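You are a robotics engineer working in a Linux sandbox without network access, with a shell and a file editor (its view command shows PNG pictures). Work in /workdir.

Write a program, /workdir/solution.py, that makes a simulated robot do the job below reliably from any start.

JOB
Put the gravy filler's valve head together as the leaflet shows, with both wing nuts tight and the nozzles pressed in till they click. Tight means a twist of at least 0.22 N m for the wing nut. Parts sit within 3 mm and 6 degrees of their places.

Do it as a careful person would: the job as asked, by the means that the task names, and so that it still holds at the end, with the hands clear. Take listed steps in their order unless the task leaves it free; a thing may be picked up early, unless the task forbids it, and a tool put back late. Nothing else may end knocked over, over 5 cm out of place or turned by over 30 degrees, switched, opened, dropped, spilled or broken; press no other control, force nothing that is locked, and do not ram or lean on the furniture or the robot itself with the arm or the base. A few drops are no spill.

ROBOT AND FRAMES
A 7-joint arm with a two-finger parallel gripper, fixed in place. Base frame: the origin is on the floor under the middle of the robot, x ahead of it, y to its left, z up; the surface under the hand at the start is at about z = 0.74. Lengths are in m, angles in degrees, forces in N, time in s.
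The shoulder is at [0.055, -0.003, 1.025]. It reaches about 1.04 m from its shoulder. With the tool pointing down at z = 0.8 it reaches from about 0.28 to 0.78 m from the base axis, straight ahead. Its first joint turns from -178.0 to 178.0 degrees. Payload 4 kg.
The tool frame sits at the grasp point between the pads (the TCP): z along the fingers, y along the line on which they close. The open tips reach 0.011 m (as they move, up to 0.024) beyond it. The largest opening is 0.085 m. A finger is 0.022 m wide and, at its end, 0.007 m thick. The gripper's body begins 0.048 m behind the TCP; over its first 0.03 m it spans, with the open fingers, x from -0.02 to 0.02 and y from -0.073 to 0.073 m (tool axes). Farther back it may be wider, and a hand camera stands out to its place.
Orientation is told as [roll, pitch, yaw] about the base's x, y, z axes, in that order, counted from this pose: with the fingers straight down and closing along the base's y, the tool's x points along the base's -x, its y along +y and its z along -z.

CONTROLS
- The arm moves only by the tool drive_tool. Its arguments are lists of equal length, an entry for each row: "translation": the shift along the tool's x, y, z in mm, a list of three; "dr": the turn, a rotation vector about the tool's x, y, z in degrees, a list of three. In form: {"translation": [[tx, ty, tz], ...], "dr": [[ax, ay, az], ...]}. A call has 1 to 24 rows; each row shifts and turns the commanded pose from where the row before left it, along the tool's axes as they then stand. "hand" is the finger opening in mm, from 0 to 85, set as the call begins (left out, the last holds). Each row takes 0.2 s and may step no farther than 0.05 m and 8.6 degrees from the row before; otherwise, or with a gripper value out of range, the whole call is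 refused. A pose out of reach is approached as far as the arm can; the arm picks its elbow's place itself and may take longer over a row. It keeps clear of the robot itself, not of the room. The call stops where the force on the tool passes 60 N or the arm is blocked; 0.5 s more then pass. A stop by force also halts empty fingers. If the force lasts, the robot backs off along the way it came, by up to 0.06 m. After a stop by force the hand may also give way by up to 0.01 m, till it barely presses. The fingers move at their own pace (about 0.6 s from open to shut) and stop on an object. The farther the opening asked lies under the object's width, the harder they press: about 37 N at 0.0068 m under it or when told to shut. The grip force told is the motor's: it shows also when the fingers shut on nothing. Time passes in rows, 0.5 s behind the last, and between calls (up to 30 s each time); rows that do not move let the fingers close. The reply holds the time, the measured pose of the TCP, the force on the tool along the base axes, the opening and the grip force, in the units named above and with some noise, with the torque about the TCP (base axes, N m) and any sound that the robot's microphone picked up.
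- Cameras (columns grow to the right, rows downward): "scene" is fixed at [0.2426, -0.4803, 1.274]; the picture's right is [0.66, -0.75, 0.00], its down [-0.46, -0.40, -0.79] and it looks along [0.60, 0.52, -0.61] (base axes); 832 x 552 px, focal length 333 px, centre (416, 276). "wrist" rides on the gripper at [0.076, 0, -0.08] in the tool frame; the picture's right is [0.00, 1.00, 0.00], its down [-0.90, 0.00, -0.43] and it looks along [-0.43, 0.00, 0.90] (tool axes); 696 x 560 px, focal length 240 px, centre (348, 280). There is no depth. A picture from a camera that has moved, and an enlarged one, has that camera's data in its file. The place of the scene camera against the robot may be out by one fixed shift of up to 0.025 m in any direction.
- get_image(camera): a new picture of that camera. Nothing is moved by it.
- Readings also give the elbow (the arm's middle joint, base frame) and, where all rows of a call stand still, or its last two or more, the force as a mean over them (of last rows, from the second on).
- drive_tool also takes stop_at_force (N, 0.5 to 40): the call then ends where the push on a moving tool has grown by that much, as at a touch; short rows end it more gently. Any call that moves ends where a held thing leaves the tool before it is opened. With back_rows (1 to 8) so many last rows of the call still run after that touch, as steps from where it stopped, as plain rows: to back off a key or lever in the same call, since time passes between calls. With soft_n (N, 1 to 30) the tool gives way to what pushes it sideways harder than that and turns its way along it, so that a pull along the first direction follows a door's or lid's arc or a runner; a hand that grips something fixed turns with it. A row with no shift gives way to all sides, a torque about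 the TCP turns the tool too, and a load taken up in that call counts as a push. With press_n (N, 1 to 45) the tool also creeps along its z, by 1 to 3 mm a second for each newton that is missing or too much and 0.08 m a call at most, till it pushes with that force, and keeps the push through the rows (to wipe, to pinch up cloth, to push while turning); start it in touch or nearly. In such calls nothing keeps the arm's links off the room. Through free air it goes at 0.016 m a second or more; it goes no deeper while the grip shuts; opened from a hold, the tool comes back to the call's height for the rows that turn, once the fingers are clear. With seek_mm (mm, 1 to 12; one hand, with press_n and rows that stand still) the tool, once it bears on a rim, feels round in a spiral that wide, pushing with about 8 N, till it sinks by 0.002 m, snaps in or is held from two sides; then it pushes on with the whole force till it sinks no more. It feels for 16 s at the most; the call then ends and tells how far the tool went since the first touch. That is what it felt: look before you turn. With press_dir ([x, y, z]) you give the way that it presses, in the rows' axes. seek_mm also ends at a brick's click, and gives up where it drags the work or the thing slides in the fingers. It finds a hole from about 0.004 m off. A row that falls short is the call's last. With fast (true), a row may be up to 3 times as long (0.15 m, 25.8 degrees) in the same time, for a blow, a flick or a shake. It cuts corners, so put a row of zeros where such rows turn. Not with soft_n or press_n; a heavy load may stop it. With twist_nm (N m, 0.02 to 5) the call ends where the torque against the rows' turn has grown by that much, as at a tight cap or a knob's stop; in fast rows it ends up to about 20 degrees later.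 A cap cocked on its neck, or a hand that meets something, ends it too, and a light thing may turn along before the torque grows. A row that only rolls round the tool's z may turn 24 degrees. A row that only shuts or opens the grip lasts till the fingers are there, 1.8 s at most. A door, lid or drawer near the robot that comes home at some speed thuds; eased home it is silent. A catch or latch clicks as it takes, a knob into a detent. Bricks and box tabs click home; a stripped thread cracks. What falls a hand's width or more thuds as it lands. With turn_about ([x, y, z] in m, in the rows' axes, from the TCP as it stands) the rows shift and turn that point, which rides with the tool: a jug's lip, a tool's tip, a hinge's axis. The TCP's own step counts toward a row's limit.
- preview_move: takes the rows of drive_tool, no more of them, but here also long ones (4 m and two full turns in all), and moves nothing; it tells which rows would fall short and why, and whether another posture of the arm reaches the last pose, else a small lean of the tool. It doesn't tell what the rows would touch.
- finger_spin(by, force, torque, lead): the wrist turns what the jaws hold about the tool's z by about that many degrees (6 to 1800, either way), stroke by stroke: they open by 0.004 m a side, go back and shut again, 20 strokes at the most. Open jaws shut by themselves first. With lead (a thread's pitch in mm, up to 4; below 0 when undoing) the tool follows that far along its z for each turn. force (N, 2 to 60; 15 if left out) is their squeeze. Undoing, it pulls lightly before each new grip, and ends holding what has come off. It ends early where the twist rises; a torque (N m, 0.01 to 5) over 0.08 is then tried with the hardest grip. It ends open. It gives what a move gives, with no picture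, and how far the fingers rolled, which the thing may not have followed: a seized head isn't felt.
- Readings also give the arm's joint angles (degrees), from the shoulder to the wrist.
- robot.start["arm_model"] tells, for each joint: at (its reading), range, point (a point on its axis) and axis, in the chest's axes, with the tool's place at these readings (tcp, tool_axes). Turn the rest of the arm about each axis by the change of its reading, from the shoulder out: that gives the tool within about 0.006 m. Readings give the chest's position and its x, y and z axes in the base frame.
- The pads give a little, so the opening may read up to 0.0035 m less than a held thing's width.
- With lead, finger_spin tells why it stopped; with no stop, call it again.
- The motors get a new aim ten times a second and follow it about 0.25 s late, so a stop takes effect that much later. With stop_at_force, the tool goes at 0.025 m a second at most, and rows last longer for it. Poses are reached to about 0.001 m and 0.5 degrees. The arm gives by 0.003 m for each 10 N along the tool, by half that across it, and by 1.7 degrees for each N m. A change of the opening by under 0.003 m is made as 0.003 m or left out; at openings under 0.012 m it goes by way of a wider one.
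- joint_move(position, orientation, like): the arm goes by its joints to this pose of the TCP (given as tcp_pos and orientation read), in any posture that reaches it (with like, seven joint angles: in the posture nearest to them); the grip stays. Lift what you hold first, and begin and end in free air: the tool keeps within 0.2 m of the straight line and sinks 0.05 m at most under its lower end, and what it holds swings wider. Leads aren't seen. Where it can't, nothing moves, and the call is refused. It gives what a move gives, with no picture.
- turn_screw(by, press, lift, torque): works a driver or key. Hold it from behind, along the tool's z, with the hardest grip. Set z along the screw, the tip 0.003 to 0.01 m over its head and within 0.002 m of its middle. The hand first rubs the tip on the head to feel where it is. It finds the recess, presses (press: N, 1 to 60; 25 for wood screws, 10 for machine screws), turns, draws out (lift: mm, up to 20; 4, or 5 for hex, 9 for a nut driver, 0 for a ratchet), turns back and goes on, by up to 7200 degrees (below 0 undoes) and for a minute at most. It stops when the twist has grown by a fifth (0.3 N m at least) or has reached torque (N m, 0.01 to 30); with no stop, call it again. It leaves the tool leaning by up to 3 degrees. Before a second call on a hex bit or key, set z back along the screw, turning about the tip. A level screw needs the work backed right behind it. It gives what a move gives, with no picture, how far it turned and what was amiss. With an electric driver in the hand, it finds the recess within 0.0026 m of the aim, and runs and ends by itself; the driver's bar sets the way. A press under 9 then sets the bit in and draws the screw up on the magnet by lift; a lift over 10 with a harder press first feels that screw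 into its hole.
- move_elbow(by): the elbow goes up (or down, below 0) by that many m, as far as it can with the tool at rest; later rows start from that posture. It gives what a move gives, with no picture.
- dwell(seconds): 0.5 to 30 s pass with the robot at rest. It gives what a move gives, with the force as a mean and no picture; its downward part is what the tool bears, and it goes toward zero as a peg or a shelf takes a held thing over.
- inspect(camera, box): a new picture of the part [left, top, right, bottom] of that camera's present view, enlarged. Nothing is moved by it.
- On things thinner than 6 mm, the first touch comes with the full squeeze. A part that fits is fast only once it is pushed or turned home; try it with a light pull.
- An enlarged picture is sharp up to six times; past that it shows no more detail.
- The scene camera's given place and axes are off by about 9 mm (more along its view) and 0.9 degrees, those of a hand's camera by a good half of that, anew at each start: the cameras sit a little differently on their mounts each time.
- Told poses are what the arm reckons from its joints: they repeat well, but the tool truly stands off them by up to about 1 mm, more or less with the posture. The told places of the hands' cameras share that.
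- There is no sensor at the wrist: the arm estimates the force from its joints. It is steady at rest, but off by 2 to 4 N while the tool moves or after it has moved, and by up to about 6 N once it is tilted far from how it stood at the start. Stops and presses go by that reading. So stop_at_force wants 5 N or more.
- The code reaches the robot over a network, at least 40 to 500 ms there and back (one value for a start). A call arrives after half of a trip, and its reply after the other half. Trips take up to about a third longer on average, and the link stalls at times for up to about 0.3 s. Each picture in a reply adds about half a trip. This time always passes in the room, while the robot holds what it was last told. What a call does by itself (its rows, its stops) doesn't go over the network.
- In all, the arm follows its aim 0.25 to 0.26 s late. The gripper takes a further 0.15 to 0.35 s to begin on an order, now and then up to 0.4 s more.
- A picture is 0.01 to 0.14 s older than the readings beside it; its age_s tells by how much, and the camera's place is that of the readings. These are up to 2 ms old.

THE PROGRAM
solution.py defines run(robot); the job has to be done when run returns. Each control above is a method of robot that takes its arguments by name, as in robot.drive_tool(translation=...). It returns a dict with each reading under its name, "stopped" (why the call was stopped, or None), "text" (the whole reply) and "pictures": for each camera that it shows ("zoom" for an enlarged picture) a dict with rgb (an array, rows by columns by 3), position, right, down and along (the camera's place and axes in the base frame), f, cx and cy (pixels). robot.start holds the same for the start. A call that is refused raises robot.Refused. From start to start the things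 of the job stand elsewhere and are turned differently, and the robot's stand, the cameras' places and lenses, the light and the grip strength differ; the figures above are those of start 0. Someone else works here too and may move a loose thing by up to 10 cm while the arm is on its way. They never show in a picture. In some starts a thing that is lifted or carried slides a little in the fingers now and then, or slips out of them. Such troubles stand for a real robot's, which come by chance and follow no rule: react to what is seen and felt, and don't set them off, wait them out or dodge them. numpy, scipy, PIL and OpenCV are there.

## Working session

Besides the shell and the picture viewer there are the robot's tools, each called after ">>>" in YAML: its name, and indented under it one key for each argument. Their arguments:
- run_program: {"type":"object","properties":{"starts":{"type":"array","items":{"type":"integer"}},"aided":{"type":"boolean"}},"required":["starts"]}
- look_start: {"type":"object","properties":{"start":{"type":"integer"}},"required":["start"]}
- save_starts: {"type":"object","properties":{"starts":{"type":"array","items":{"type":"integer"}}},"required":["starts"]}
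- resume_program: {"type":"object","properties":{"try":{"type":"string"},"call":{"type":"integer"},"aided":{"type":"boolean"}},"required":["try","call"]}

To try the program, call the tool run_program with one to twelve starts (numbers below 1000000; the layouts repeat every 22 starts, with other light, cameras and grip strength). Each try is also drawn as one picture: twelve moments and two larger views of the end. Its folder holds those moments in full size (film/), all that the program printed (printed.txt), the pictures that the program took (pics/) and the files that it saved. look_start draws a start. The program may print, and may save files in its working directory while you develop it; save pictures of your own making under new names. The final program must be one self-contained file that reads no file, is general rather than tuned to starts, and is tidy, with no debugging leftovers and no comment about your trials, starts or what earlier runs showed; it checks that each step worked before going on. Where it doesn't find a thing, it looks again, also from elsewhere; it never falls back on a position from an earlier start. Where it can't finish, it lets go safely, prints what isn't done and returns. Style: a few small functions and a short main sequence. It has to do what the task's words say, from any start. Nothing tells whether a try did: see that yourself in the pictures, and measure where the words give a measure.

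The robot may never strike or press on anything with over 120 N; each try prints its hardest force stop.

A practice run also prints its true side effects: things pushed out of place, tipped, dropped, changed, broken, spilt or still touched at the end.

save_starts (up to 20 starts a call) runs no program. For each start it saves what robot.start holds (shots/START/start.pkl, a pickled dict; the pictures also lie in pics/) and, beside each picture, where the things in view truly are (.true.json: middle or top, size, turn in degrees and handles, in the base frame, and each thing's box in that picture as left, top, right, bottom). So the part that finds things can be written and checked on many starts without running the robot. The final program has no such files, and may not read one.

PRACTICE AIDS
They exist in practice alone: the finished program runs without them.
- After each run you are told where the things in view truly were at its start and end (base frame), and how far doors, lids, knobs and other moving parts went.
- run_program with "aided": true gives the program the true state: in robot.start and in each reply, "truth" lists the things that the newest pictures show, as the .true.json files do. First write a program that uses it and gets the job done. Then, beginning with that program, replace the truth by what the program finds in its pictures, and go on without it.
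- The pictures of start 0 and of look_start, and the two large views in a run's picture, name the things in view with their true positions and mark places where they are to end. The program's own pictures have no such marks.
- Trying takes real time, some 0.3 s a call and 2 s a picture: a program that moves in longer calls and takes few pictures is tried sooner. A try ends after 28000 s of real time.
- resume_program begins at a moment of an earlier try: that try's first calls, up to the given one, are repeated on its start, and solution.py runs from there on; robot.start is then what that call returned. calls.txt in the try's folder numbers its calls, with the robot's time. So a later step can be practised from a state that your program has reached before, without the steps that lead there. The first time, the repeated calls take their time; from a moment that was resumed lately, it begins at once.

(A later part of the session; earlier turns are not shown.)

```bash
cd /workdir; cat src/10_geometry.py src/20_shapes.py src/25_parts.py src/30_vision.py
```

```text
import functools
import itertools
import operator
from dataclasses import dataclass, field

import cv2
import numpy as np
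from scipy import fft, ndimage
from scipy.optimize import least_squares
from scipy.spatial.transform import Rotation

X, Y, Z = np.eye(3)


# ---------------------------------------------------------------- geometry

def unit(v):
    return v / np.maximum(np.linalg.norm(v, axis=-1, keepdims=True), 1e-9)


def turn(axis, degrees):
    """Rotation matrix about an axis; an array of angles gives a stack of them."""
    K, t = np.cross(np.eye(3), axis), np.radians(degrees)[..., None, None]
    return np.eye(3) + np.sin(t) * K + (1 - np.cos(t)) * (K @ K)


def pose(R=np.eye(3), p=(0, 0, 0)):
    """4x4 pose from a rotation and a position; stacks of either give a stack."""
    R, p = np.asarray(R, float), np.asarray(p, float)
    T = np.zeros(np.broadcast_shapes(R.shape[:-2], p.shape[:-1]) + (4, 4))
    T[..., :3, :3], T[..., :3, 3], T[..., 3, 3] = R, p, 1
    return T


def apply(T, points):
    points = np.asarray(points, float)
    return points @ np.swapaxes(T[..., :3, :3], -1, -2) + (T[..., None, :3, 3] if T.ndim > 2 else T[:3, 3])


def shifted(T, by):
    return pose(p=by) @ T


def raised(T, by):
    return shifted(T, by * Z)


def angle(a, b):
    return np.degrees(np.arccos(np.clip(np.sum(unit(a) * unit(b), -1), -1, 1)))


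def heading(v):
    return np.degrees(np.arctan2(v[..., 1], v[..., 0]))


def polar(radius, degrees, z=0.0):
    return turn(Z, degrees) @ (radius * X) + z * Z


def gap(a, b):
    """Distance between the origins of two poses."""
    return np.linalg.norm(a[..., :3, 3] - b[..., :3, 3], axis=-1)


def apart(A, B):
    """How far two poses differ: mm, with a degree counted as one."""
    return gap(A, B) + np.degrees(np.linalg.norm(A[..., :3, :3] - B[..., :3, :3], axis=(-1, -2))) / 2 ** 0.5


def blend(A, B, share):
    """The pose, or poses, this share of the way from A to B."""
    rotation = np.multiply.outer(share, Rotation.from_matrix(A[:3, :3].T @ B[:3, :3]).as_rotvec())
    return pose(A[:3, :3] @ Rotation.from_rotvec(rotation).as_matrix(),
                A[:3, 3] + np.multiply.outer(share, B[:3, 3] - A[:3, 3]))


def between(A, B, stride=45.0, swing=8.0):
    """Poses on the straight way from A to B, in steps of at most `stride` mm and `swing` degrees."""
    degrees = np.degrees(Rotation.from_matrix(A[:3, :3].T @ B[:3, :3]).magnitude())
    n = int(np.ceil(max(gap(A, B) / stride, degrees / swing, 1)))
    return list(blend(A, B, np.arange(1, n + 1) / n))


inv = np.linalg.inv
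first = operator.itemgetter(0)


# ---------------------------------------------------------------- shapes

SPACING = 2.0   # between samples along an edge


def along_edge(a, b):
    """Evenly spaced points on a straight edge, and its direction at each."""
    a, b = np.asarray(a, float), np.asarray(b, float)
    n = max(1, round(np.linalg.norm(b - a) / SPACING))
    return a + np.outer((np.arange(n) + 0.5) / n, b - a), np.tile(unit(b - a), (n, 1))


def ring(radius, z, x=0.0):
    t = np.linspace(0, 2 * np.pi, max(12, round(2 * np.pi * radius / SPACING)), endpoint=False)
    return np.c_[x + radius * np.cos(t), radius * np.sin(t), z + 0 * t], np.c_[-np.sin(t), np.cos(t), 0 * t]


def polygon(corners):
    return [along_edge(a, b) for a, b in zip(corners, np.roll(corners, -1, axis=0))]


class Lathe:
    """A turned solid about an upright axis at x; its profiles are (radius, z), bottom to top."""

    def __init__(self, outside, bore=(), x=0.0):
        self.outside, self.bore, self.x = np.array(outside, float), np.array(bore, float), x
        self.edges = [ring(r, z, x) for r, z in [*outside, *bore]]

    def holds(self, P, skin=0.15):
        r, z = np.hypot(P[..., 0] - self.x, P[..., 1]), P[..., 2]
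        radius, height = self.outside.T
        inside = (z > height[0] + skin) & (z < height[-1] - skin) & (r < np.interp(z, height, radius) - skin)
        if len(self.bore):
            inside &= r > np.interp(z, self.bore[:, 1], self.bore[:, 0]) + skin
        return inside

    def limbs(self, eyes):
        """The side outlines as each eye sees them: points, directions and whether they exist."""
        eyes = eyes - self.x * X
        far, facing = np.hypot(eyes[:, :1], eyes[:, 1:2]) + 1e-6, np.arctan2(eyes[:, 1:2], eyes[:, :1])
        for (r0, z0), (r1, z1) in zip(self.outside, self.outside[1:]):
            if z1 - z0 < SPACING:
                continue
            r, z = along_edge((r0, z0), (r1, z1))[0].T
            slope = (r1 - r0) / (z1 - z0)
            cosine = (r0 + slope * (eyes[:, 2:] - z0)) / far
            for side in (-1, 1):
                t = facing + side * np.arccos(np.clip(cosine, -1, 1)) + 0 * r
                yield (np.stack([self.x + r * np.cos(t), r * np.sin(t), z + 0 * t], -1),
                       unit(np.stack([slope * np.cos(t), slope * np.sin(t), 1 + 0 * t], -1)),
                       np.abs(cosine + 0 * r) < 1)


class Slab:
    """A convex (x, z) outline, given anticlockwise, from -half to half in y."""

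    def __init__(self, outline, half):
        self.outline, self.half = np.array(outline, float), half
        self.edges = [e for y in (-half, half) for e in polygon(np.insert(self.outline, 1, y, axis=1))]

    def holds(self, P, skin=0.15):
        inside = np.abs(P[..., 1]) < self.half - skin
        for a, (dx, dz) in zip(self.outline, unit(np.roll(self.outline, -1, axis=0) - self.outline)):
            inside &= dx * (P[..., 2] - a[1]) - dz * (P[..., 0] - a[0]) > skin
        return inside

    def limbs(self, eyes):
        return ()


class Block:
    """A box, from its ranges along x, y and z."""

    def __init__(self, x, y, z):
        self.low, self.high = np.sort([x, y, z], axis=1).T
        self.edges = [e for h in z for e in polygon([(x[i], y[j], h) for i, j in ((0, 0), (1, 0), (1, 1), (0, 1))])]

    def holds(self, P, skin=0.15):
        return ((P > self.low + skin) & (P < self.high - skin)).all(-1)

    def limbs(self, eyes):
        return ()


def skin_points(solid, spacing):
    """Points all over a solid's surface."""
    corners = np.concatenate([points for points, _ in solid.edges])
    axes = [np.linspace(a, b, 2 + int((b - a) / spacing)) for a, b in zip(corners.min(0), corners.max(0))]
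    grid = np.stack(np.meshgrid(*axes), -1)
    inside = solid.holds(grid, -0.3)
    return np.float32(grid[inside & ~ndimage.binary_erosion(inside)])


class Shape:
    """Solids less hollows, with further edges marked; `clear` is how much of a hidden edge shows through."""

    def __init__(self, solids=(), hollows=(), marks=(), clear=0.0):
        self.solids, self.hollows, self.clear = solids, hollows, clear
        edges = [e for solid in (*solids, *hollows) for e in solid.edges] + list(marks)
        self.points, self.directions = (np.concatenate(part) for part in zip(*edges))
        self.radius = np.linalg.norm(self.points, axis=1).max()

    def cloud(self):
        return np.concatenate([skin_points(solid, 1.0 if self.radius < 50 else 1.6) for solid in self.solids])

    def holds(self, P, skin=0.15):
        inside = np.zeros(P.shape[:-1], bool)
        for solid in self.solids:
            inside |= solid.holds(P, skin)
        for hollow in self.hollows:
            inside &= ~hollow.holds(P, -skin)
        return inside

    def outline(self, poses, eye):
        """For a stack of poses: the edge points, their directions and how well the eye sees each."""
        eyes = apply(inv(poses), eye[None])[:, 0]
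        shape = (len(poses),) + self.points.shape
        sets = [(np.broadcast_to(self.points, shape), np.broadcast_to(self.directions, shape), np.ones(shape[:2], bool))]
        sets += [limb for solid in self.solids for limb in solid.limbs(eyes)]
        P, D, real = (np.concatenate(part, axis=1) for part in zip(*sets))
        ray = unit(eyes[:, None] - P)
        steps = np.float32([0.7, 1.7, 3.5, 6.5, 11, 17, 25])[:, None, None, None]
        hidden = self.holds(np.float32(P) + steps * np.float32(ray)).any(axis=0)
        shows = real * np.where(hidden, self.clear, 1.0) * np.linalg.norm(np.cross(D, ray), axis=-1)
        side = unit(np.cross(eyes, [0.6, 0.7, 0.4]))
        across = ray @ np.stack([side, np.cross(eyes, side) / np.linalg.norm(eyes, axis=1)[:, None]], -1)
        shows /= np.maximum(crowding(across * np.linalg.norm(eyes, axis=1)[:, None, None] / SPACING, shows), 1)
        return apply(poses, P), D @ np.swapaxes(poses[:, :3, :3], 1, 2), shows


def crowding(xy, weights):
    """For stacks of points, the sum of the weights in the unit square that each lies in."""
    keys = np.floor(xy) @ (1, 1e4) + 1e8 * np.arange(len(xy))[:, None]
    square = np.unique(keys.ravel(), return_inverse=True)[1]
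    return np.bincount(square, weights.ravel())[square].reshape(weights.shape)


def mirrored(half):
    """A profile that is the same at both ends, from its upper half."""
    return [(r, -z) for r, z in reversed(half)] + half


# ---------------------------------------------------------------- the valve head

POCKETS, STUDS = (-56.0, 0.0, 56.0), (-106.0, 106.0)   # along the body
WING = [(9, -9.7), (18.7, -4.5), (21, 7.5), (20.3, 10.7), (17.3, 12.3), (14, 12), (11.8, 10), (8.3, 2)]

BODY = Shape([Block((-122, 122), (-32, 32), (4, 40)), *(Lathe([(4, 40), (4, 112.4), (3, 113.4)], x=x) for x in STUDS)],
             [Lathe([(15.35, 30), (15.35, 38.8), (16.8, 40)], x=x) for x in POCKETS],
             [ring(7.26, 30.2, x) for x in POCKETS])
SEAT = Shape([Lathe(mirrored([(15, 10.2), (14.4, 11)]), mirrored([(5.3, 9.7), (6.5, 11)]))])
POPPET = Shape([Lathe(mirrored([(12, 4.1), (11, 5), (5, 5), (5, 17), (3, 19)]))])
SPRING = Shape([Lathe(mirrored([(8.6, 12.4)]), mirrored([(6.4, 12.4)]))])
TUBE = Shape([Lathe(mirrored([(20, 24.5)]), mirrored([(15.7, 23.3), (16.9, 24.5)]))], clear=0.4)
COVER = Shape([Block((-122, 122), (-24, 24), (-6, 6))],
              [Lathe(mirrored([(r, 5), (r + 1, 6)]), x=x) for r, xs in ((8, POCKETS), (4.6, STUDS)) for x in xs])
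NUT = Shape([Lathe([(9.5, -12.5), (9, 1.5)], [(5.4, -12.5), (4.2, -11.3), (4.2, 0.7), (5, 1.5)]),
             Slab(WING, 2.4), Slab([(-x, z) for x, z in reversed(WING)], 2.4)])
NOZZLE = Shape([Lathe([(6.6, -22), (8, -20.5), (8, -12), (12.5, -12), (12.5, 2), (11.4, 3), (5.75, 22)],
                      [(4, -22), (4, 22)])])

# What else stands on the bench. The body's flange, feet and port only count as obstacles.
MOUNTING = Shape([Block((-122, 122), (-40, 40), (0, 4)), Block((-12, 12), (32, 47), (0, 33)),
                  Block((-17, 17), (47, 50), (0, 38)),
                  *(Block((122 * i, 145 * i), (15 * j, 38 * j), (0, 6)) for i in (-1, 1) for j in (-1, 1))])
BOARDS = [Shape([Block((-110, 110), (-115, 115), (0, 18))], [Lathe([(r, 0), (r, 18)], x=x) for x in (-68, 0, 68)])
          for r in (6, 9)]
REST = Shape([Block((-85, -73), (-30, 30), (0, 12)), Block((73, 85), (-30, 30), (0, 12)),
              Block((-73, 73), (-7.5, 7.5), (0, 4))])
LEAFLET = Shape([Block((-210, 210), (0, 300), (-3, 0))])
LEAFLET_ROOM = Shape([Block((-218, 218), (-3, 305), (2, 4))])


# ---------------------------------------------------------------- pictures

class View:
    """A picture, with its camera's true pose: the told pose times the mount's error."""

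    def __init__(self, picture, error=np.eye(4)):
        axes = np.column_stack([picture[k] for k in ("right", "down", "along")])
        self.told = pose(Rotation.from_matrix(axes).as_matrix(), 1000 * np.asarray(picture["position"]))
        self.camera = self.told @ error
        self.f, self.centre = picture["f"], np.array([picture["cx"], picture["cy"]]) - 0.5
        self.rgb = np.asarray(picture["rgb"], np.uint8)
        self.log = np.log(np.float32(self.rgb) + 20)
        self.free = np.zeros(self.rgb.shape[:2], np.float32)
        self.free[3:-3, 3:-3] = 1
        self.slopes = {}

    @property
    def eye(self):
        return self.camera[:3, 3]

    def project(self, P):
        q = (P - self.eye) @ self.camera[:3, :3]
        return self.centre + self.f * q[..., :2] / np.maximum(q[..., 2:], 1.0)

    def scale(self, P):
        """Pixels per mm at these points."""
        return self.f / np.maximum((P - self.eye) @ self.camera[:3, 2], 1.0)

    def sees(self, P):
        return sample(self.free, self.project(P)) > 0.99

    def soft(self, blur):
        return cv2.GaussianBlur(self.log, (0, 0), blur)

    def gradient(self, blur):
        """Colour slopes along the picture's two axes, and how large the grain makes them."""
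        if blur not in self.slopes:
            gx, gy = sharp_slopes(self.soft(blur), round(4 * blur))
            self.slopes[blur] = gx, gy, np.percentile(np.sqrt((gx ** 2 + gy ** 2).sum(2))[::4, ::4], 40) + 0.001
        return self.slopes[blur]


def sharp_slopes(image, stride):
    """An image's slopes along its two axes, less the broad ones that soft shadows make."""
    slopes = [cv2.Sobel(image, -1, *order, scale=1 / 8) for order in ((1, 0), (0, 1))]
    broad = [cv2.medianBlur(g[stride // 2::stride, stride // 2::stride], 5) for g in slopes]
    return [g - cv2.resize(b, g.shape[1::-1]) for g, b in zip(slopes, broad)]


def sample(image, uv):
    uv = np.float32(np.clip(uv, -9, 9999))
    flat = uv.reshape(-1, uv.shape[-2] if uv.ndim > 2 else 1, 2)
    return cv2.remap(image, flat, None, cv2.INTER_LINEAR).reshape(uv.shape[:-1] + image.shape[2:])


def match_edges(view, shape, T, reach):
    """Pair the model's edge points with the picture's edges up to `reach` off.

    Gives the points, the way in which each must move to cross its edge, how far, and two weights:
    how well the point should show, and how clear an edge was found."""
    P, D, shows = (a[0] for a in shape.outline(T[None], view.eye))
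    P, D, shows = P[shows > 0.03], D[shows > 0.03], shows[shows > 0.03]
    across = unit(np.cross(D, P - view.eye))
    uv = view.project(P)
    normal = unit(view.project(P + 0.1 * D) - uv) @ [[0, 1], [-1, 0]]
    rate = np.sum((view.project(P + 0.1 * across) - uv) * normal, 1) / 0.1
    reach = max(reach, 1.5 / np.median(np.abs(rate)))
    gx, gy, grain = view.gradient(1.0 if reach * np.median(np.abs(rate)) < 9 else 2.0)
    offsets = np.linspace(-reach, reach, 25)
    line = uv[:, None] + (rate[:, None] * offsets)[..., None] * normal[:, None]
    gx, gy, (nx, ny) = sample(gx, line), sample(gy, line), normal.T[:, :, None, None]
    strength = np.linalg.norm(gx * nx + gy * ny, axis=2) - np.linalg.norm(gy * nx - gx * ny, axis=2)
    before, here, after = strength[:, :-2], strength[:, 1:-1], strength[:, 2:]
    clear = np.where((here > before) & (here >= after) & (here > 0), here ** 2 / (here ** 2 + (2.5 * grain) ** 2), 0)
    best = np.arange(len(P)), np.argmax(clear * np.abs(here) ** 0.3 * np.exp(-1.5 * (offsets[1:-1] / reach) ** 2), 1)
    finer = 0.5 * (before - after)[best] / np.minimum((before - 2 * here + after)[best], -1e-9)
    return P, across, offsets[1:-1][best[1]] + np.clip(finer, -1, 1) * reach / 12, shows, clear[best] * view.sees(P)


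def motion(step, about):
    """The rigid motion for a small shift and rotation vector about a point."""
    R = Rotation.from_rotvec(step[3:]).as_matrix()
    return pose(R, about - R @ about + step[:3])


def robust_step(J, misses, weights, spread, stiffness, strain):
    """Least-squares step that discounts outliers and is pulled toward -strain by `stiffness`."""
    step = np.zeros(J.shape[1])
    for _ in range(4):
        w = weights / (1 + ((misses - J @ step) / spread) ** 2)
        step = np.linalg.solve(J.T @ (w[:, None] * J) + stiffness, J.T @ (w * misses) - stiffness @ strain)
    return step


# How firmly a fit is held back along and about x, y and z.
FREE = (0.01, 0.01, 0.03, 5, 5, 5)
LEVEL = (0.01, 0.01, 0.01, 1e7, 1e7, 5)
RESTING = (0.01, 0.01, 30, 300, 300, 5)
SLIDING = (0.01, 0.01, 1e4, 1e7, 1e7, 5)


def refine(views, shape, T, reaches=(3, 2, 1.3, 0.9, 0.6, 0.6), firm=FREE, axes=np.eye(3)):
    """Fit a pose to the edges in the views; `firm` holds it back along and about `axes`."""
    frame = np.kron(np.eye(2), axes)
    stiffness, start = frame @ np.diag(firm) @ frame.T, T
    for reach in reaches:
        P, across, misses, shows, clear = map(np.concatenate, zip(*(match_edges(v, shape, T, reach) for v in views)))
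        strain = np.r_[T[:3, 3] - start[:3, 3], Rotation.from_matrix(T[:3, :3] @ start[:3, :3].T).as_rotvec()]
        J = np.c_[across, np.cross(P - T[:3, 3], across)]
        T = motion(robust_step(J, misses, shows * clear, reach / 3, stiffness, strain), T[:3, 3]) @ T
    return T


def agreement(view, shape, T, unseen=0.0):
    """The share of the model's edges that the picture shows; those out of sight count against it by `unseen`."""
    P, _, misses, shows, clear = match_edges(view, shape, T, 0.8)
    spread = max(0.35, 0.7 / view.scale(T[:3, 3]))
    found = np.sum(shows * clear * np.exp(-0.5 * (misses / spread) ** 2))
    return float(found / (np.sum(shows * np.where(view.sees(P), 1, unseen)) + 1e-6))
```

```bash
cd /workdir; cat src/35_search.py src/40_things.py src/50_arm.py
```

```text
class EdgeMap:
    """A view's edges laid on a level plane, as complex numbers: clearness at twice the edge's angle."""

    def __init__(self, view, centre, half, cell):
        self.view, self.centre, self.cell, self.half = view, np.array(centre, float), cell, round(half / cell)
        steps = (np.arange(4 * self.half) - 2 * self.half - 0.5) * cell / 2
        uv = view.project(np.float32(self.centre + steps[:, None, None] * Y + steps[:, None] * X))
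        blur = max(0.7, 0.3 * cell * view.scale(self.centre))
        self.flat = sample(view.soft(round(blur, 1)), uv)
        gx, gy = sharp_slopes(self.flat, 4)
        tensor, free = np.sum((gy - 1j * gx) ** 2, axis=2), sample(view.free, uv) > 0.99
        grain = np.percentile(np.abs(tensor[free]), 40) + 1.5e-6 if free.any() else 1.0
        edges = (free * tensor / (np.abs(tensor) + 12 * grain)).reshape(2 * self.half, 2, -1, 2).mean((1, 3))
        self.field = np.complex64(ndimage.gaussian_filter(edges, 0.6))

    def cells(self, P):
        """Where the rays through these points meet the plane, as column + 1j * row."""
        eye = self.view.eye
        Q = (eye + (P - eye) * (self.centre[2] - eye[2]) / (P[..., 2:] - eye[2]) - self.centre) / self.cell
        return Q[..., 0] + 1j * Q[..., 1] + self.half * (1 + 1j)

    def search(self, shape, poses, reach, count=1):
        """Slide the poses level by up to `reach`; gives the places where an outline fits best, as (score, pose)."""
        P, D, shows = shape.outline(poses, self.view.eye)
        at = self.cells(P)
        way = self.cells(P + 0.01 * D) - at
        weights = shows * np.exp(2j * np.angle(way)) / shows.sum(1, keepdims=True)
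        at = np.stack([np.rint(at.imag), np.rint(at.real)]).astype(int)
        n, low, high = round(reach / self.cell), at.min((1, 2)), at.max((1, 2))
        size = [fft.next_fast_len(s) for s in high - low + 2 * n + 1]
        rows, columns = (np.clip(np.arange(s) + a - n, 0, 2 * self.half - 1) for s, a in zip(size, low))
        spectrum = fft.fft2(self.field[rows[:, None], columns])
        fits = np.zeros((len(poses), 2 * n + 1, 2 * n + 1), np.float32)
        for i in range(len(poses)):
            template = np.zeros(size, np.complex64)
            np.add.at(template, (at[0, i] - low[0], at[1, i] - low[1]), weights[i])
            fits[i] = fft.ifft2(spectrum * fft.fft2(template).conj()).real[:2 * n + 1, :2 * n + 1]
        best = fits.max(0)
        peaks = np.argwhere(best == ndimage.maximum_filter(best, 7))
        stride = self.cell * (self.view.eye[2] - poses[0, 2, 3]) / (self.view.eye[2] - self.centre[2])
        return [(best[j, i], shifted(poses[fits[:, j, i].argmax()], stride * np.array([i - n, j - n, 0])))
                for j, i in peaks[np.argsort(-best[tuple(peaks.T)])[:count]]]


def spun(T, step, span=360):
    """The pose turned about the upright through its origin, in steps."""
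    return pose(turn(Z, np.arange(0, span, step)) @ T[:3, :3], T[:3, 3])


# ---------------------------------------------------------------- telling the parts apart

PLAIN, YELLOW, RED, BLUE, GAUDY = range(5)


@dataclass(eq=False)
class Kind:
    """A kind of part. Tilts are about its x, in degrees; `entry` is how far it slides into its place."""
    name: str
    shape: Shape
    hue: int
    waists: list
    entry: float
    rests: tuple = (0,)
    leans: tuple = ()
    round: bool = True
    reversible: bool = True
    texture: tuple = (0, 1)
    vague: float = 3.0   # how far the pictures may be out about its tilt
    parks: tuple = ((0, 0), (90, 1))   # the tilts at which it may be set down to be taken anew, and the cost of each

    @functools.cache
    def postures(self, tilt):
        """Its poses at this tilt on a level top at the origin, turned every way."""
        T = pose(turn(X, tilt))
        T = raised(T, -apply(T, self.shape.points)[:, 2].min())
        if tilt % 180 == 0:
            return T[None] if self.round else spun(T, 15, 180)
        return spun(T, 15, 180 if tilt == 90 and self.reversible else 360)

    def alike(self, T):
        """The poses that are as good as T, by the part's symmetry."""
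        if self.round and angle(T[:3, 2], Z) % 179 > 1:
            level = unit(np.cross(Z, T[:3, 2]))
            T = pose(np.column_stack([np.cross(level, T[:3, 2]), level, T[:3, 2]]), T[:3, 3])
        spins = spun(np.eye(4), 15 if self.round else 180)
        return T @ (np.concatenate([spins, spins @ pose(turn(Y, 180))]) if self.reversible else spins)


@dataclass(eq=False)
class Thing:
    shape: Shape
    T: np.ndarray
    kind: Kind = None
    score: float = 1.0

    @property
    def p(self):
        return self.T[:3, 3]

    @property
    def cloud(self):
        return apply(self.T, self.shape.cloud)


@dataclass
class Waist:
    """Where the pads may close: along y of the axes R, on a line along their z. A rough one only serves to shift a part."""
    width: float
    length: float
    middle: tuple = (0, 0, 0)
    weakness: float = 0.0
    R: np.ndarray = field(default_factory=lambda: np.eye(3))
    rough: bool = False


def ends(width, length, middle=(0, 0, 0)):
    return Waist(width, length, middle, 1.5, turn(X, 90), True)


SEATS = Kind("valve seat", SEAT, YELLOW, [Waist(30, 20), ends(22, 18)], 10, (0, 45, 90), (22, 68))
POPPETS = Kind("poppet", POPPET, PLAIN, [Waist(24, 8), Waist(10, 11, (0, 0, 11.5), 0.4), Waist(10, 11, (0, 0, -11.5), 0.4),
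                                         ends(38, 6)], 14, (0, 62, 90), (30,), texture=(0, 0.45))
SPRINGS = Kind("spring", SPRING, PLAIN, [Waist(17.4, 24), ends(25, 14)], 14, (0, 90), (30, 60), texture=(0.75, 1), vague=8)
TUBES = Kind("sight tube", TUBE, PLAIN, [Waist(40, 48), ends(49, 36)], 12, (0, 90), (22, 45, 68), texture=(0, 0.2))
COVERS = Kind("cover", COVER, BLUE, [Waist(48, 12, (x, 0, 0), abs(x) / 30) for x in (0, -20, 20, -40, 40)], 25,
              round=False, reversible=False, vague=1.5, parks=())
NUTS = Kind("wing nut", NUT, PLAIN, [Waist(42.3, 8, (0, 0, 7), R=turn(Z, 90)), Waist(18.7, 13, (0, 0, -5.5)),
                                     Waist(10.3, 7, (15.4, 0, 6.8), 0.5, turn(Y, 17) @ turn(Z, 90), True),
                                     ends(14, 18, (0, 0, -5.5))],
            5, (0, 68, 90), (35, 115), round=False, reversible=False, vague=9, parks=((0, 0), (22, 0.5), (90, 5)))
NOZZLES = Kind("nozzle", NOZZLE, RED, [Waist(25, 14, (0, 0, -5)), Waist(16, 7.5, (0, 0, -16.7), 1), ends(44, 10)], 3.5,
               (0, 90), (30, 65, 110, 180), reversible=False)
SMALL_PARTS = SEATS, POPPETS, SPRINGS, TUBES, NUTS, NOZZLES


def hues(log):
    """The colour class of each pixel."""
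    warm, green = log[..., 0] - log[..., 1], log[..., 1] - log[..., 2]
    return np.select([(warm > 0.5) & (green < 0.3), (warm < 0.35) & (green > 0.42), green < -0.35, warm > 0.35],
                     [RED, YELLOW, BLUE, GAUDY], PLAIN)


class Relief:
    """The heights of the table and of these things over a 1 mm grid, with the things widened by `margin`."""

    def __init__(self, table, things, margin=1):
        points = np.concatenate([thing.cloud for thing in things])
        self.table = table
        self.corner = points[:, :2].min(0) - 85
        self.map = np.full(np.int32(points[:, :2].max(0) + 85 - self.corner), table, np.float32)
        np.maximum.at(self.map, self.cells(points), np.float32(points[:, 2]))
        self.map = cv2.dilate(cv2.morphologyEx(self.map, cv2.MORPH_CLOSE, None),
                              cv2.getStructuringElement(cv2.MORPH_ELLIPSE, (2 * margin + 1,) * 2))

    def cells(self, P):
        return tuple(np.clip(P[..., i] - self.corner[i] + 0.5, 0, self.map.shape[i] - 1).astype(np.int32) for i in (0, 1))

    def height(self, P):
        return self.map[self.cells(P)]

    def levels(self, point, reach):
        """Which of the usual tops (table, boards, body, cover in its place) lie near a point."""
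        near = point + reach * np.array(list(itertools.product((-1, 0, 1), (-1, 0, 1), (0,))))
        tops = self.table + np.array([0, 18, 40, 101])
        return tops[(np.abs(self.height(near)[:, None] - tops) < 9).any(0)]

    def headroom(self, P):
        """How far the lowest of each set of points lies above the relief."""
        return (P[..., 2] - self.height(P)).min(-1)


def silhouette(view, shape, T, grow=0.0):
    """A mask of the pixels that a shape's solids cover."""
    mask = np.zeros(view.free.shape, np.uint8)
    for solid in shape.solids:
        hull = cv2.convexHull(np.int32(view.project(apply(T, np.concatenate([p for p, _ in solid.edges]))).round()))
        cv2.fillConvexPoly(mask, hull, 1)
        cv2.polylines(mask, [hull], True, 1, 1 + round(2 * grow * view.scale(T[:3, 3])))
    return mask > 0


def hide(views, things, grow=1.0):
    """Take what these things cover out of the views."""
    for view, thing in itertools.product(views, things):
        view.free[silhouette(view, thing.shape, thing.T, grow)] = 0


def hide_edges(views, things):
    """Take the edges of these things out of the views."""
    for view, thing in itertools.product(views, things):
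        P, D, shows = (a[0] for a in thing.shape.outline(thing.T[None], view.eye))
        dashes = view.project(np.stack([P - SPACING / 2 * D, P + SPACING / 2 * D], 1)[shows > 0.03])
        cv2.polylines(view.free, np.int32(dashes.round()), False, 0, round(2.2 * view.scale(thing.p)))


def likeness(views, kind, T):
    """How well the views show such a part at this pose, by its edges, its colour and its texture."""
    scores = []
    for view in views:
        inner = view.project(apply(T, 0.85 * kind.shape.cloud[::7]))
        colour = np.mean(hues(sample(view.log, inner)) == kind.hue)
        gx, gy, _ = view.gradient(1.0)
        busy = np.mean(np.hypot(sample(gx, inner), sample(gy, inner))[:, 1] * view.scale(T[:3, 3]) > 0.06)
        odd = abs(busy - np.clip(busy, *kind.texture))
        scores.append(agreement(view, kind.shape, T, 0.75) * min(1, colour / 0.6) * max(0, 1 - odd / 0.4))
    return float(np.mean(scores)) * (1 + kind.shape.clear)


def guesses(view, ground, spot, leaning):
    """Likely parts within 32 mm of a spot, on any of the tops that are there."""
    edges = EdgeMap(view, np.r_[spot[:2], ground.table + 20], 80, 1.25)
    if np.sum(np.abs(edges.field[32:-32, 32:-32]) > 0.3) < 40:
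        return
    colours = np.bincount(hues(edges.flat[64:-64:2, 64:-64:2]).ravel(), minlength=5)
    for level, kind in itertools.product(ground.levels(spot, 38), SMALL_PARTS):
        if colours[kind.hue] > 80:
            for tilt in kind.rests + kind.leans * leaning:
                poses = shifted(kind.postures(tilt), np.r_[spot[:2], level])
                for score, T in edges.search(kind.shape, poses, 32, 3):
                    if score > 0.13 and level in ground.levels(T[:3, 3], 8):
                        yield Thing(kind.shape, T, kind, score)


def best_first(things):
    return sorted(things, key=lambda thing: -thing.score)


def distinct(rough):
    """The guesses worth a closer fit: the best few of each kind at each place."""
    kept = []
    for guess in best_first(rough):
        rivals = [other for other in kept if gap(guess.T, other.T) < 22]
        like = [other for other in rivals if other.kind is guess.kind]
        if (len(like) < 5 and all(apart(guess.T, other.T) > 6 for other in like)
                and all(guess.score > 0.7 * other.score for other in like)
                and all(guess.score > 0.4 * other.score for other in rivals)):
            kept.append(guess)
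    return kept


def settled(views, ground, part):
    """The part's pose, set upright or flat and down on its top where the views allow it."""
    T, tilt = part.T, angle(part.T[:3, 2], Z)
    off = tilt - 90 * round(tilt / 90)
    if abs(off) < part.kind.vague:
        T = pose(turn(unit(np.cross(T[:3, 2], Z)), off) @ T[:3, :3], T[:3, 3])
    drop = min(apply(T, part.shape.points)[:, 2].min() - ground.levels(part.p, 15), key=abs, default=0)
    return refine(views, part.shape, raised(T, -drop * (-7 < drop < 3)), (0.9, 0.6, 0.6), SLIDING)


def scan(views, ground, spots):
    """The parts that the views show around these spots. With one view, they are taken to rest as usual."""
    stereo = len(views) > 1
    firm = FREE if stereo else RESTING
    found = [part for view in views
             for part in distinct(guess for spot in spots for guess in guesses(view, ground, spot, stereo))]
    for part in found:
        part.T = refine(views, part.shape, part.T, firm=firm)
        usual = min(abs(angle(part.T[:3, 2], Z) - tilt) for tilt in (*part.kind.rests, 180)) < 9
        part.score = likeness(views, part.kind, part.T) * (1 if usual else 0.85)
    parts, taken = [], np.zeros(views[0].free.shape, bool)
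    for part in best_first(part for part in found if part.score > 0.2):
        covers = silhouette(views[0], part.shape, part.T)
        sunk = np.mean(part.cloud[:, 2] < ground.height(part.cloud) - 3)
        if sunk < 0.25 and np.sum(covers & taken) < 0.35 * covers.sum():
            taken |= covers
            part.T = settled(views, ground, part)
            parts.append(part)
    return parts


# ---------------------------------------------------------------- the arm

SHOULDER = np.array([60.0, 0.0, 1025.0])
UPPER_ARM, FOREARM, WRIST = 420.8, 314.3, 309.5
TABLE, CARRY = 740.0, 930.0   # heights of the table, roughly, and of the tool on its way
HOVER = 50.0                  # how far from a grip or a place the hand waits and looks
DOWN = np.diag([-1.0, 1.0, -1.0])
# The joints' working ranges: inside their limits, and away from the straight elbow and wrist.
JOINT_RANGE = np.array([(-165, 165), (-20, 110), (-1, 1), (10, 140), (-140, 140), (11, 111), (-165, 165)], float)


def posture(T):
    """Joint angles for tool poses, with the elbow straight up."""
    R = T[..., :3, :3]
    wrist = T[..., :3, 3] - WRIST * R[..., 2] - SHOULDER
    far = np.linalg.norm(wrist, axis=-1)
    bend, lift = (np.degrees(np.arccos(np.clip(c, -1, 1))) for c in (
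        (far ** 2 - UPPER_ARM ** 2 - FOREARM ** 2) / (2 * UPPER_ARM * FOREARM),
        (far ** 2 + UPPER_ARM ** 2 - FOREARM ** 2) / (2 * UPPER_ARM * far)))
    swing, lean = heading(wrist), angle(wrist, Z) - lift
    M = np.swapaxes(turn(Z, swing) @ turn(Y, lean + bend), -1, -2) @ R
    return np.stack([swing, lean, 0 * far, bend, -heading(M[..., 2]), angle(M[..., 2], Z),
                     heading(M[..., 2, :])], -1)


def tool_pose(q):
    """The tool poses for joint angles with the elbow straight up."""
    upper = turn(Z, q[..., 0]) @ turn(Y, q[..., 1])
    fore = upper @ turn(Y, q[..., 3])
    R = fore @ turn(Z, -q[..., 4]) @ turn(Y, q[..., 5]) @ turn(Z, 180 - q[..., 6])
    return pose(R, SHOULDER + UPPER_ARM * upper[..., 2] + FOREARM * fore[..., 2] + WRIST * R[..., 2])


def slack(T):
    """Degrees left to the nearest end of a joint's working range."""
    q = posture(T)
    return np.delete(np.minimum(q - JOINT_RANGE[:, 0], JOINT_RANGE[:, 1] - q), 2, axis=-1).min(-1)


def hand_pose(yaw, tilt, p=(0, 0, 0)):
    """The tool pointing down with its camera toward `yaw`, then tilted so that the camera rises."""
    return pose(turn(Z, np.add(yaw, 180)) @ turn(Y, tilt) @ DOWN, p)


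class Arm:
    """The arm and gripper. `T` is the measured pose of the tool and `aim` the commanded one."""

    def __init__(self, robot):
        self.robot = robot
        self.note(robot.start)
        self.aim = self.T

    def note(self, reply):
        R = Rotation.from_euler("xyz", reply["orientation"], degrees=True).as_matrix() @ DOWN
        self.T, self.width, self.reply = pose(R, 1000 * np.array(reply["tcp_pos"])), 1000 * reply["width"], reply
        return reply["stopped"]

    def follow(self, way, **options):
        """Drive through these poses, a row for each; gives the reason for a stop, if there was one."""
        for i in range(0, len(way), 24):
            poses = np.array([self.aim, *way[i:i + 24]])
            rows = inv(poses[:-1]) @ poses[1:]
            turns = Rotation.from_matrix(rows[:, :3, :3]).as_rotvec(degrees=True)
            self.aim = poses[-1]
            stop = self.note(self.robot.drive_tool(translation=rows[:, :3, 3].tolist(), dr=turns.tolist(), **options))
            if stop:
                passed = np.array([T for A, B in zip(poses, poses[1:]) for T in between(A, B, 0.2, 0.2)])
                self.aim = passed[apart(passed, self.T).argmin()]
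            if apart(self.aim, self.T) > 5 or "press_n" in options:
                self.aim = self.T
            if stop:
                return stop

    def go(self, *poses, stride=45.0, **options):
        way = [self.aim]
        for T in poses:
            way += between(way[-1], T, stride)
        return self.follow(way[1:], **options)

    def ease(self, T, stride=5.0, force=8):
        """Go straight toward T until something is touched, allowing for how far the arm stands off its aim."""
        return self.go(shifted(T, self.aim[:3, 3] - self.T[:3, 3]), stride=stride, stop_at_force=force)

    def roll(self, degrees, pace, **options):
        """Roll about the tool's own axis, by at most `pace` degrees a row."""
        angles = np.linspace(0, degrees, 2 + int(abs(degrees) / (pace + 0.01)))[1:]
        return self.follow(self.aim @ pose(turn(Z, angles)), **options)

    def grip(self, width):
        self.go(self.aim, hand=float(np.clip(width, 0, 85)))

    def holding(self):
        return self.reply["gripper_force"] > 8 and self.width > 4

    def put_down(self):
        """Lower whatever the hand holds till it bears, and open the fingers."""
        if self.holding():
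            self.ease(raised(self.aim, TABLE - self.aim[2, 3]), force=6)
            self.grip(self.width + 12)
        self.go(aloft(self.aim))

    def jump(self, T):
        """Go by the joints into the usual posture for this pose; gives the reason if it can't."""
        angles = Rotation.from_matrix(T[:3, :3] @ DOWN).as_euler("xyz", degrees=True)
        try:
            stop = self.note(self.robot.joint_move(position=(T[:3, 3] / 1000).tolist(), orientation=angles.tolist(),
                                                   like=posture(T).tolist()))
        except self.robot.Refused as refusal:
            return str(refusal)
        self.aim = self.T if stop else T
        return stop

    def travel(self, T, **options):
        """Rise to the carrying height, cross along the joints' own way and come down to T."""
        A, B = aloft(self.aim), aloft(T)
        steps = 2 + int(np.abs(posture(A) - posture(B)).max() / 20)
        stop = self.go(*map(aloft, tool_pose(np.linspace(posture(A), posture(B), steps)[:-1])), B, **options)
        if not stop and apart(self.T, B) > 5:
            stop = self.jump(B)
        self.aim = blend(self.aim, self.T, 0.2)
        return stop or (self.go(T) if gap(B, T) > 0.1 else None)


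def aloft(T):
    """The pose at the carrying height or above, drawn in or pushed out as far as the arm needs."""
    outward = np.outer(sorted(range(-200, 101, 5), key=abs), unit(T[:3, 3] * (1, 1, 0)))
    options = shifted(raised(T, max(CARRY - T[2, 3], 0)), outward)
    return options[np.argmax(np.minimum(slack(options), 0))]
```

```bash
cd /workdir; cat src/52_hand.py src/60_body.py src/65_bench.py
```

```text
# ---------------------------------------------------------------- the hand and its camera

# Boxes in the tool's frame, as (x, y, z) ranges.
PALM = [((-19, 19), (-38, 38), (-100, -48)), ((-19, 19), (-72, 72), (-100, -58))]
FITTINGS = [((58, 86), (-13, 13), (-100, -77)), ((66, 96), (-13, 13), (-114, -88)), ((-53, 60), (-18, 18), (-120, -86)),
            ((-53, -30), (-18, 18), (-115, -75)), ((33, 78), (-46, 46), (-156, -132)),
            ((-40, 40), (-40, 40), (-130, -85)), ((-46, 46), (-46, 46), (-260, -130))]


def fingertip(width):
    """How far beyond the tool's origin the fingers end at this opening."""
    return np.interp(width, [0, 20, 40, 60, 85], [24, 23.8, 22.3, 18.7, 11])


def fingers(width, stroke=0.0):
    """Boxes for the pads, their backs and the knuckles, as each finger opens from this width by `stroke`."""
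    y, z = width / 2, fingertip(width)
    return [((-x, x), (side * (y + near), side * (y + far + stroke)), (z - back, z - front))
            for x, near, far, back, front in ((11, 0, 7.5, 38, 0), (9, 7.5, 13, 42, 5), (18, 0, 30, 65, 40))
            for side in (-1, 1)]


class Camera:
    """The wrist camera. `error` is its true pose in the frame of the told one."""

    def __init__(self, arm):
        self.arm, self.error = arm, np.eye(4)
        self.whole = View(arm.robot.start["pictures"]["wrist"])
        self.mount, self.count = inv(arm.T) @ self.whole.told, 1

    def over(self, point, distance, yaw, tilt, ray):
        """The tool pose that sees a point along `ray` (tool frame), from this distance."""
        T = hand_pose(yaw, tilt)
        return shifted(T, point - apply(T, self.mount[:3, 3] + distance * unit(ray)))

    def shoot(self, point, zoom):
        """An enlarged picture around a point, once the arm is still, with the hand masked out."""
        self.arm.note(self.arm.robot.dwell(seconds=0.8))
        self.whole.camera = self.arm.T @ self.mount @ self.error
        size = np.array(self.whole.rgb.shape[1::-1])
        half = size / zoom / 2
        middle = np.clip(self.whole.project(point), half, size - half)
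        reply = self.arm.robot.inspect(camera="wrist", box=np.r_[middle - half, middle + half].tolist())
        view = self.view(reply["pictures"]["zoom"], self.arm.width)
        self.count += 1
        self.mount = blend(self.mount, inv(self.arm.T) @ view.told, 1 / self.count)
        return view

    def view(self, picture, width):
        view = View(picture, self.error)
        view.tool = view.told @ inv(self.mount)
        for box in fingers(width + 1) + PALM:
            corners = view.project(apply(view.tool, list(itertools.product(*box))))
            cv2.fillConvexPoly(view.free, cv2.convexHull(np.int32(corners)), 0)
        return view

    def calibrate(self, fits, body):
        """Find the mount's error and the body's pose, from views paired with its pose in their own frames."""
        seen = [(view.told, apply(fit, P), P) for view, fit in fits
                for P in [BODY.points[view.sees(apply(view.camera @ fit, BODY.points))][::8]]]

        def unpack(x):
            return motion(np.r_[x[:3], np.radians(x[3:6])], np.zeros(3)), pose(turn(Z, x[6]), x[7:])

        def misses(x):
            error, T = unpack(x)
            pairs = [(apply(inv(told @ error) @ T, P), Q) for told, Q, P in seen]
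            return np.concatenate([600 * (A[:, :2] / A[:, 2:] - B[:, :2] / B[:, 2:]).ravel() for A, B in pairs]
                                  + [x[:6] / [8, 8, 8, 0.6, 0.6, 0.6]])

        start = np.r_[np.zeros(6), heading(body[:3, 0]), body[:3, 3]]
        self.error, body = unpack(least_squares(misses, start, loss="soft_l1").x)
        return body


# ---------------------------------------------------------------- finding the body

# For each picture of the body: the hand's yaw and tilt, the distance, and how far aside it is seen.
ROUND_TRIP = [(0, 15, 330, 0), (-10, 10, 320, -0.7), (-60, 35, 280, -0.3), (-130, -10, 290, 0.4),
              (0, -20, 230, 0), (130, -10, 290, -0.4), (60, 35, 280, 0.3), (10, 10, 320, 0.7)]


class Trouble(Exception):
    """The job can't go on."""


def overview(camera, azimuth):
    """The pose and the point for a wide picture of the bench in this direction."""
    point = polar(680, azimuth, TABLE)
    return camera.over(point, 520, azimuth, 22, Z - 0.05 * X), point


def matches(view, shape, poses, reach, cell, count=1):
    return EdgeMap(view, poses[0, :3, 3], reach + 1.5 * shape.radius, cell).search(shape, poses, reach, count)


def find_body(camera):
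    """A first pose for the valve body, from wide pictures to all sides if need be."""
    arm, ahead = camera.arm, heading(camera.arm.T[:3, 3])
    arm.jump(overview(camera, ahead)[0])
    for azimuth in np.clip(ahead + np.array([0, 45, -45, -90, 90]), -160, 160):
        T, point = overview(camera, azimuth)
        arm.travel(T, hand=85)
        view = camera.shoot(point, 1)
        score, T = max((matches(view, BODY, spun(pose(p=polar(r, azimuth + aside, TABLE)), 3, 180), 120, 2.5)[0]
                        for r in (500, 680) for aside in range(-54, 55, 18)), key=first)
        if score > 0.42:
            return refine([view], BODY, T, (6, 4, 3, 2, 2), LEVEL)
    raise Trouble("the valve body is not to be seen")


def fit_body(view, guesses, *reaches):
    """The best fit of the body in one view, from these guesses: its agreement and its pose as the camera has it."""
    fits = [refine([view], BODY, T, reaches, (0.01, 0.01, 0.01, 1e3, 1e3, 5)) for T in guesses]
    return max(((agreement(view, BODY, T), inv(view.camera) @ T) for T in fits), key=first)


def calibrate(camera, body):
    """Picture the body from all round, to learn both its pose and the camera's; gives the pose."""
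    views, fits, point = [], [], body[:3, 3] + 40 * Z
    for yaw, tilt, distance, aside in ROUND_TRIP:
        camera.arm.travel(camera.over(point, distance, heading(point) + yaw, tilt, Z - 0.2 * X + aside * Y))
        views.append(camera.shoot(point, distance / 125))
        guesses = [matches(views[-1], BODY, raised(body, up)[None], 35, 1.5)[0][1] for up in range(-18, 19, 6)]
        fits.append(fit_body(views[-1], guesses, 4, 3, 2, 2, 1.3, 0.9, 0.6))
    for reach in (3, 1.5, 1):
        good = [(view, T) for view, (score, T) in zip(views, fits) if score > 0.45]
        if len(good) < 5:
            raise Trouble("the pictures of the valve body don't agree")
        body = camera.calibrate(good, body)
        for view in views:
            view.camera = view.told @ camera.error
        fits = [fit_body(view, [body], reach, reach, 0.9, 0.6) for view in views]
    return body if body[:3, 1] @ body[:3, 3] > 0 else body @ pose(turn(Z, 180))


def picture(camera, point, height, detail, aside=0.0):
    """A picture of a point from as nearly above as the arm gets, with `detail` pixels to the mm."""
    radius, azimuth = np.hypot(*point[:2]), heading(point)
    eye = polar(np.clip(radius, 450, 830 - height / 3), azimuth, TABLE + height) + aside * polar(1, azimuth + 90)
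    T = hand_pose(azimuth, np.clip((radius - 480) / 14, 0, 30))
    camera.arm.travel(aloft(shifted(T, eye - apply(T, camera.mount[:3, 3]))), hand=85)
    return camera.shoot(point, detail / camera.whole.f * np.linalg.norm(eye - point))


# ---------------------------------------------------------------- what lies where

# In the body's frame: the middles of the pictures that cover the bench, and of the spots in each.
TILES = np.array([(u, v, 15) for u in range(-475, 476, 190) for v in (-190, -30, 130, 290)[::(-1) ** (u % 4 // 2)]])
SPOTS = np.array([(u, v, 0) for u in (-63, 0, 63) for v in (-54, 0, 54)])

# From roomy to tight: the gap beside a part for each finger, the gap kept to other things, and the cost.
FITS = [(6, 5, 0.0), (4, 3, 0.5), (3, 2, 1.2), (2, 1, 2.5)]


def spacing(a, b):
    """Level distance between points."""
    return np.linalg.norm((np.asarray(a) - b)[..., :2], axis=-1)


def locate(view, shape, T, span, reach, cell=2.5, firm=SLIDING):
    """The best fit of a shape within `reach` and `span` degrees of a pose."""
    poses = spun(pose(turn(Z, -span) @ T[:3, :3], T[:3, 3]), 1.5, 2 * span + 1)
    fits = [refine([view], shape, T, (2 * cell, cell, cell, 1.3, 0.9), firm)
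            for _, T in matches(view, shape, poses, reach, cell, 6)]
    return best_first(Thing(shape, T, score=agreement(view, shape, T)) for T in fits)[0]


class Bench:
    """The furniture, the loose parts and the fitted ones, as last seen."""

    def __init__(self, camera, body):
        self.camera, self.arm, self.body, self.table = camera, camera.arm, Thing(BODY, body), body[2, 3]
        self.loose, self.fitted, self.failures, self.last_seen = [], [], [], {}
        view = self.overview()
        self.leaflet = locate(view, LEAFLET, body @ pose(turn(X, 60), (0, 260, 5)), 25, 130)
        self.low = [locate(view, board, body @ pose(p=(x, 60, 0)), 30, 90) for board, x in zip(BOARDS, (-300, 300))]
        self.low += [Thing(MOUNTING, body), self.find_rest(*self.find_cover())]
        for tile in TILES:
            self.sweep(tile)

    def overview(self):
        T, point = overview(self.camera, heading(self.body.p))
        self.arm.travel(T, hand=85)
        view = self.camera.shoot(point, 1)
        hide([view], [self.body, *self.fitted])
        return view

    def relief(self, margin=1, leaving=()):
        things = [self.body, Thing(LEAFLET_ROOM, self.leaflet.T), *self.low, *self.fitted,
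                  *(part for part in self.loose if part.score > 0.3)]
        return Relief(self.table, [thing for thing in things if thing not in leaving], margin)

    def reliefs(self, part):
        return [self.relief(margin, [part]) for _, margin, _ in FITS]

    def those(self, kind):
        return [part for part in self.fitted if part.kind is kind]

    def unfit(self, part):
        """Count a part as loose again."""
        self.fitted.remove(part)
        self.loose.append(part)

    def small(self):
        return [part for part in self.loose if part.kind is not COVERS]

    def find_cover(self):
        """The cover, and the close views that show it."""
        guess = self.body.T @ pose(p=(0, 140, 18))
        for span, reach in ((40, 100), (90, 200), (90, 300)):
            T = locate(self.overview(), COVER, guess, span, reach, firm=RESTING).T
            views = [picture(self.camera, T[:3, 3], 290, 2.0, aside) for aside in (-65, 65)]
            hide(views, [self.body, *self.fitted])
            T = refine(views, COVER, locate(views[0], COVER, T, 6, 15, 1.5, FREE).T)
            cover = Thing(COVER, T, COVERS, likeness(views, COVERS, T))
            if cover.score > 0.35:
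                self.loose = [*self.small(), cover]
                return cover, views
        raise Trouble("the cover is not to be seen")

    def find_rest(self, cover, views):
        """The stand under the cover. What shows of it is told from shadows by its colour."""
        view = views[0]
        hide([view], [cover], 2)
        view.log, view.slopes = view.log - view.log.mean(2, keepdims=True), {}
        under = pose(turn(Z, heading(cover.T[:3, 0])), np.r_[cover.p[:2], self.table])
        rest = locate(view, REST, under, 45, 50, 1.5)
        return rest if rest.score > 0.2 else Thing(REST, under)

    def update(self, views, spots, least, masked):
        """Replace what is known around these spots by the parts that the views show at least so well."""
        tall = [self.body, *self.fitted, *(part for part in self.loose if part.kind is COVERS)]
        for board in self.low[:2]:
            board.T = refine(views, board.shape, board.T, (3, 1.5, 0.9), (2, 2, 1e4, 1e7, 1e7, 3e4))
        hide(views, [self.leaflet] + tall * masked)
        hide_edges(views, self.low + tall)
        seen = [part for part in scan(views, self.relief(leaving=self.small()), spots) if part.score > least
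                and not any(other.kind is part.kind and gap(part.T, other.T) < 6 for other in self.fitted)]
        kept = [part for part in self.small() if np.abs(part.p - spots)[:, :2].max(1).min() > 29]
        self.loose = [part for part in self.loose if part.kind is COVERS]
        for part in best_first(seen) + kept:
            if all(spacing(part.p, other.p) > 12 for other in self.small()):
                self.loose.append(part)

    def sweep(self, tile, masked=True):
        view = picture(self.camera, apply(self.body.T, tile), 380, 2.0)
        self.update([view], apply(self.body.T, tile + SPOTS), 0.26, masked)

    def look(self, point):
        """See the parts at and beside a point from two sides; gives the views."""
        views = [picture(self.camera, point, 290, 3.0, aside) for aside in (-65, 65)]
        beside = [part.p for part in self.small() if 25 < spacing(part.p, point) < 70]
        self.update(views, np.array([point, *beside]), 0.35, False)
        return views

    def promise(self, part):
        return part.score - 0.2 * sum(spacing(T[:3, 3], part.p) < 35 for T in self.failures)

    def find(self, kind):
        """A loose part of this kind, seen just now. If none is known, the bench is searched anew."""
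        if kind is COVERS:
            return self.find_cover()[0]
        for offset in ((0, 0, 0), (95, 80, 0), (-95, -80, 0)):
            tiles = list(TILES + offset)
            while tiles:
                while known := [part for part in self.loose if part.kind is kind]:
                    point = max(known, key=self.promise).p
                    self.look(point)
                    for part in best_first(self.loose):
                        if part.kind is kind and spacing(part.p, point) < 25:
                            return part
                    self.last_seen[kind] = point
                tiles.sort(key=lambda tile: spacing(apply(self.body.T, tile), self.last_seen.get(kind, self.body.p)))
                self.sweep(tiles.pop(0), masked=False)
        raise Trouble(f"no {kind.name} is left to be seen")

    def free_spots(self, part):
        """Three roomy places on the table between the robot and the body."""
        relief, chosen = self.relief(leaving=[part]), []
        room = ndimage.distance_transform_edt(relief.map <= self.table + 1)
        spots = apply(self.body.T, [(u, v, 0) for u in range(-420, 421, 20) for v in range(-150, -69, 20)])
        for spot in sorted(spots, key=lambda p: 0.3 * abs(np.hypot(*p[:2]) - 540) - min(room[relief.cells(p)], 80)):
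            if room[relief.cells(spot)] > 35 and all(spacing(spot, other) > 110 for other in chosen):
                chosen.append(spot)
        return chosen[:3]
```

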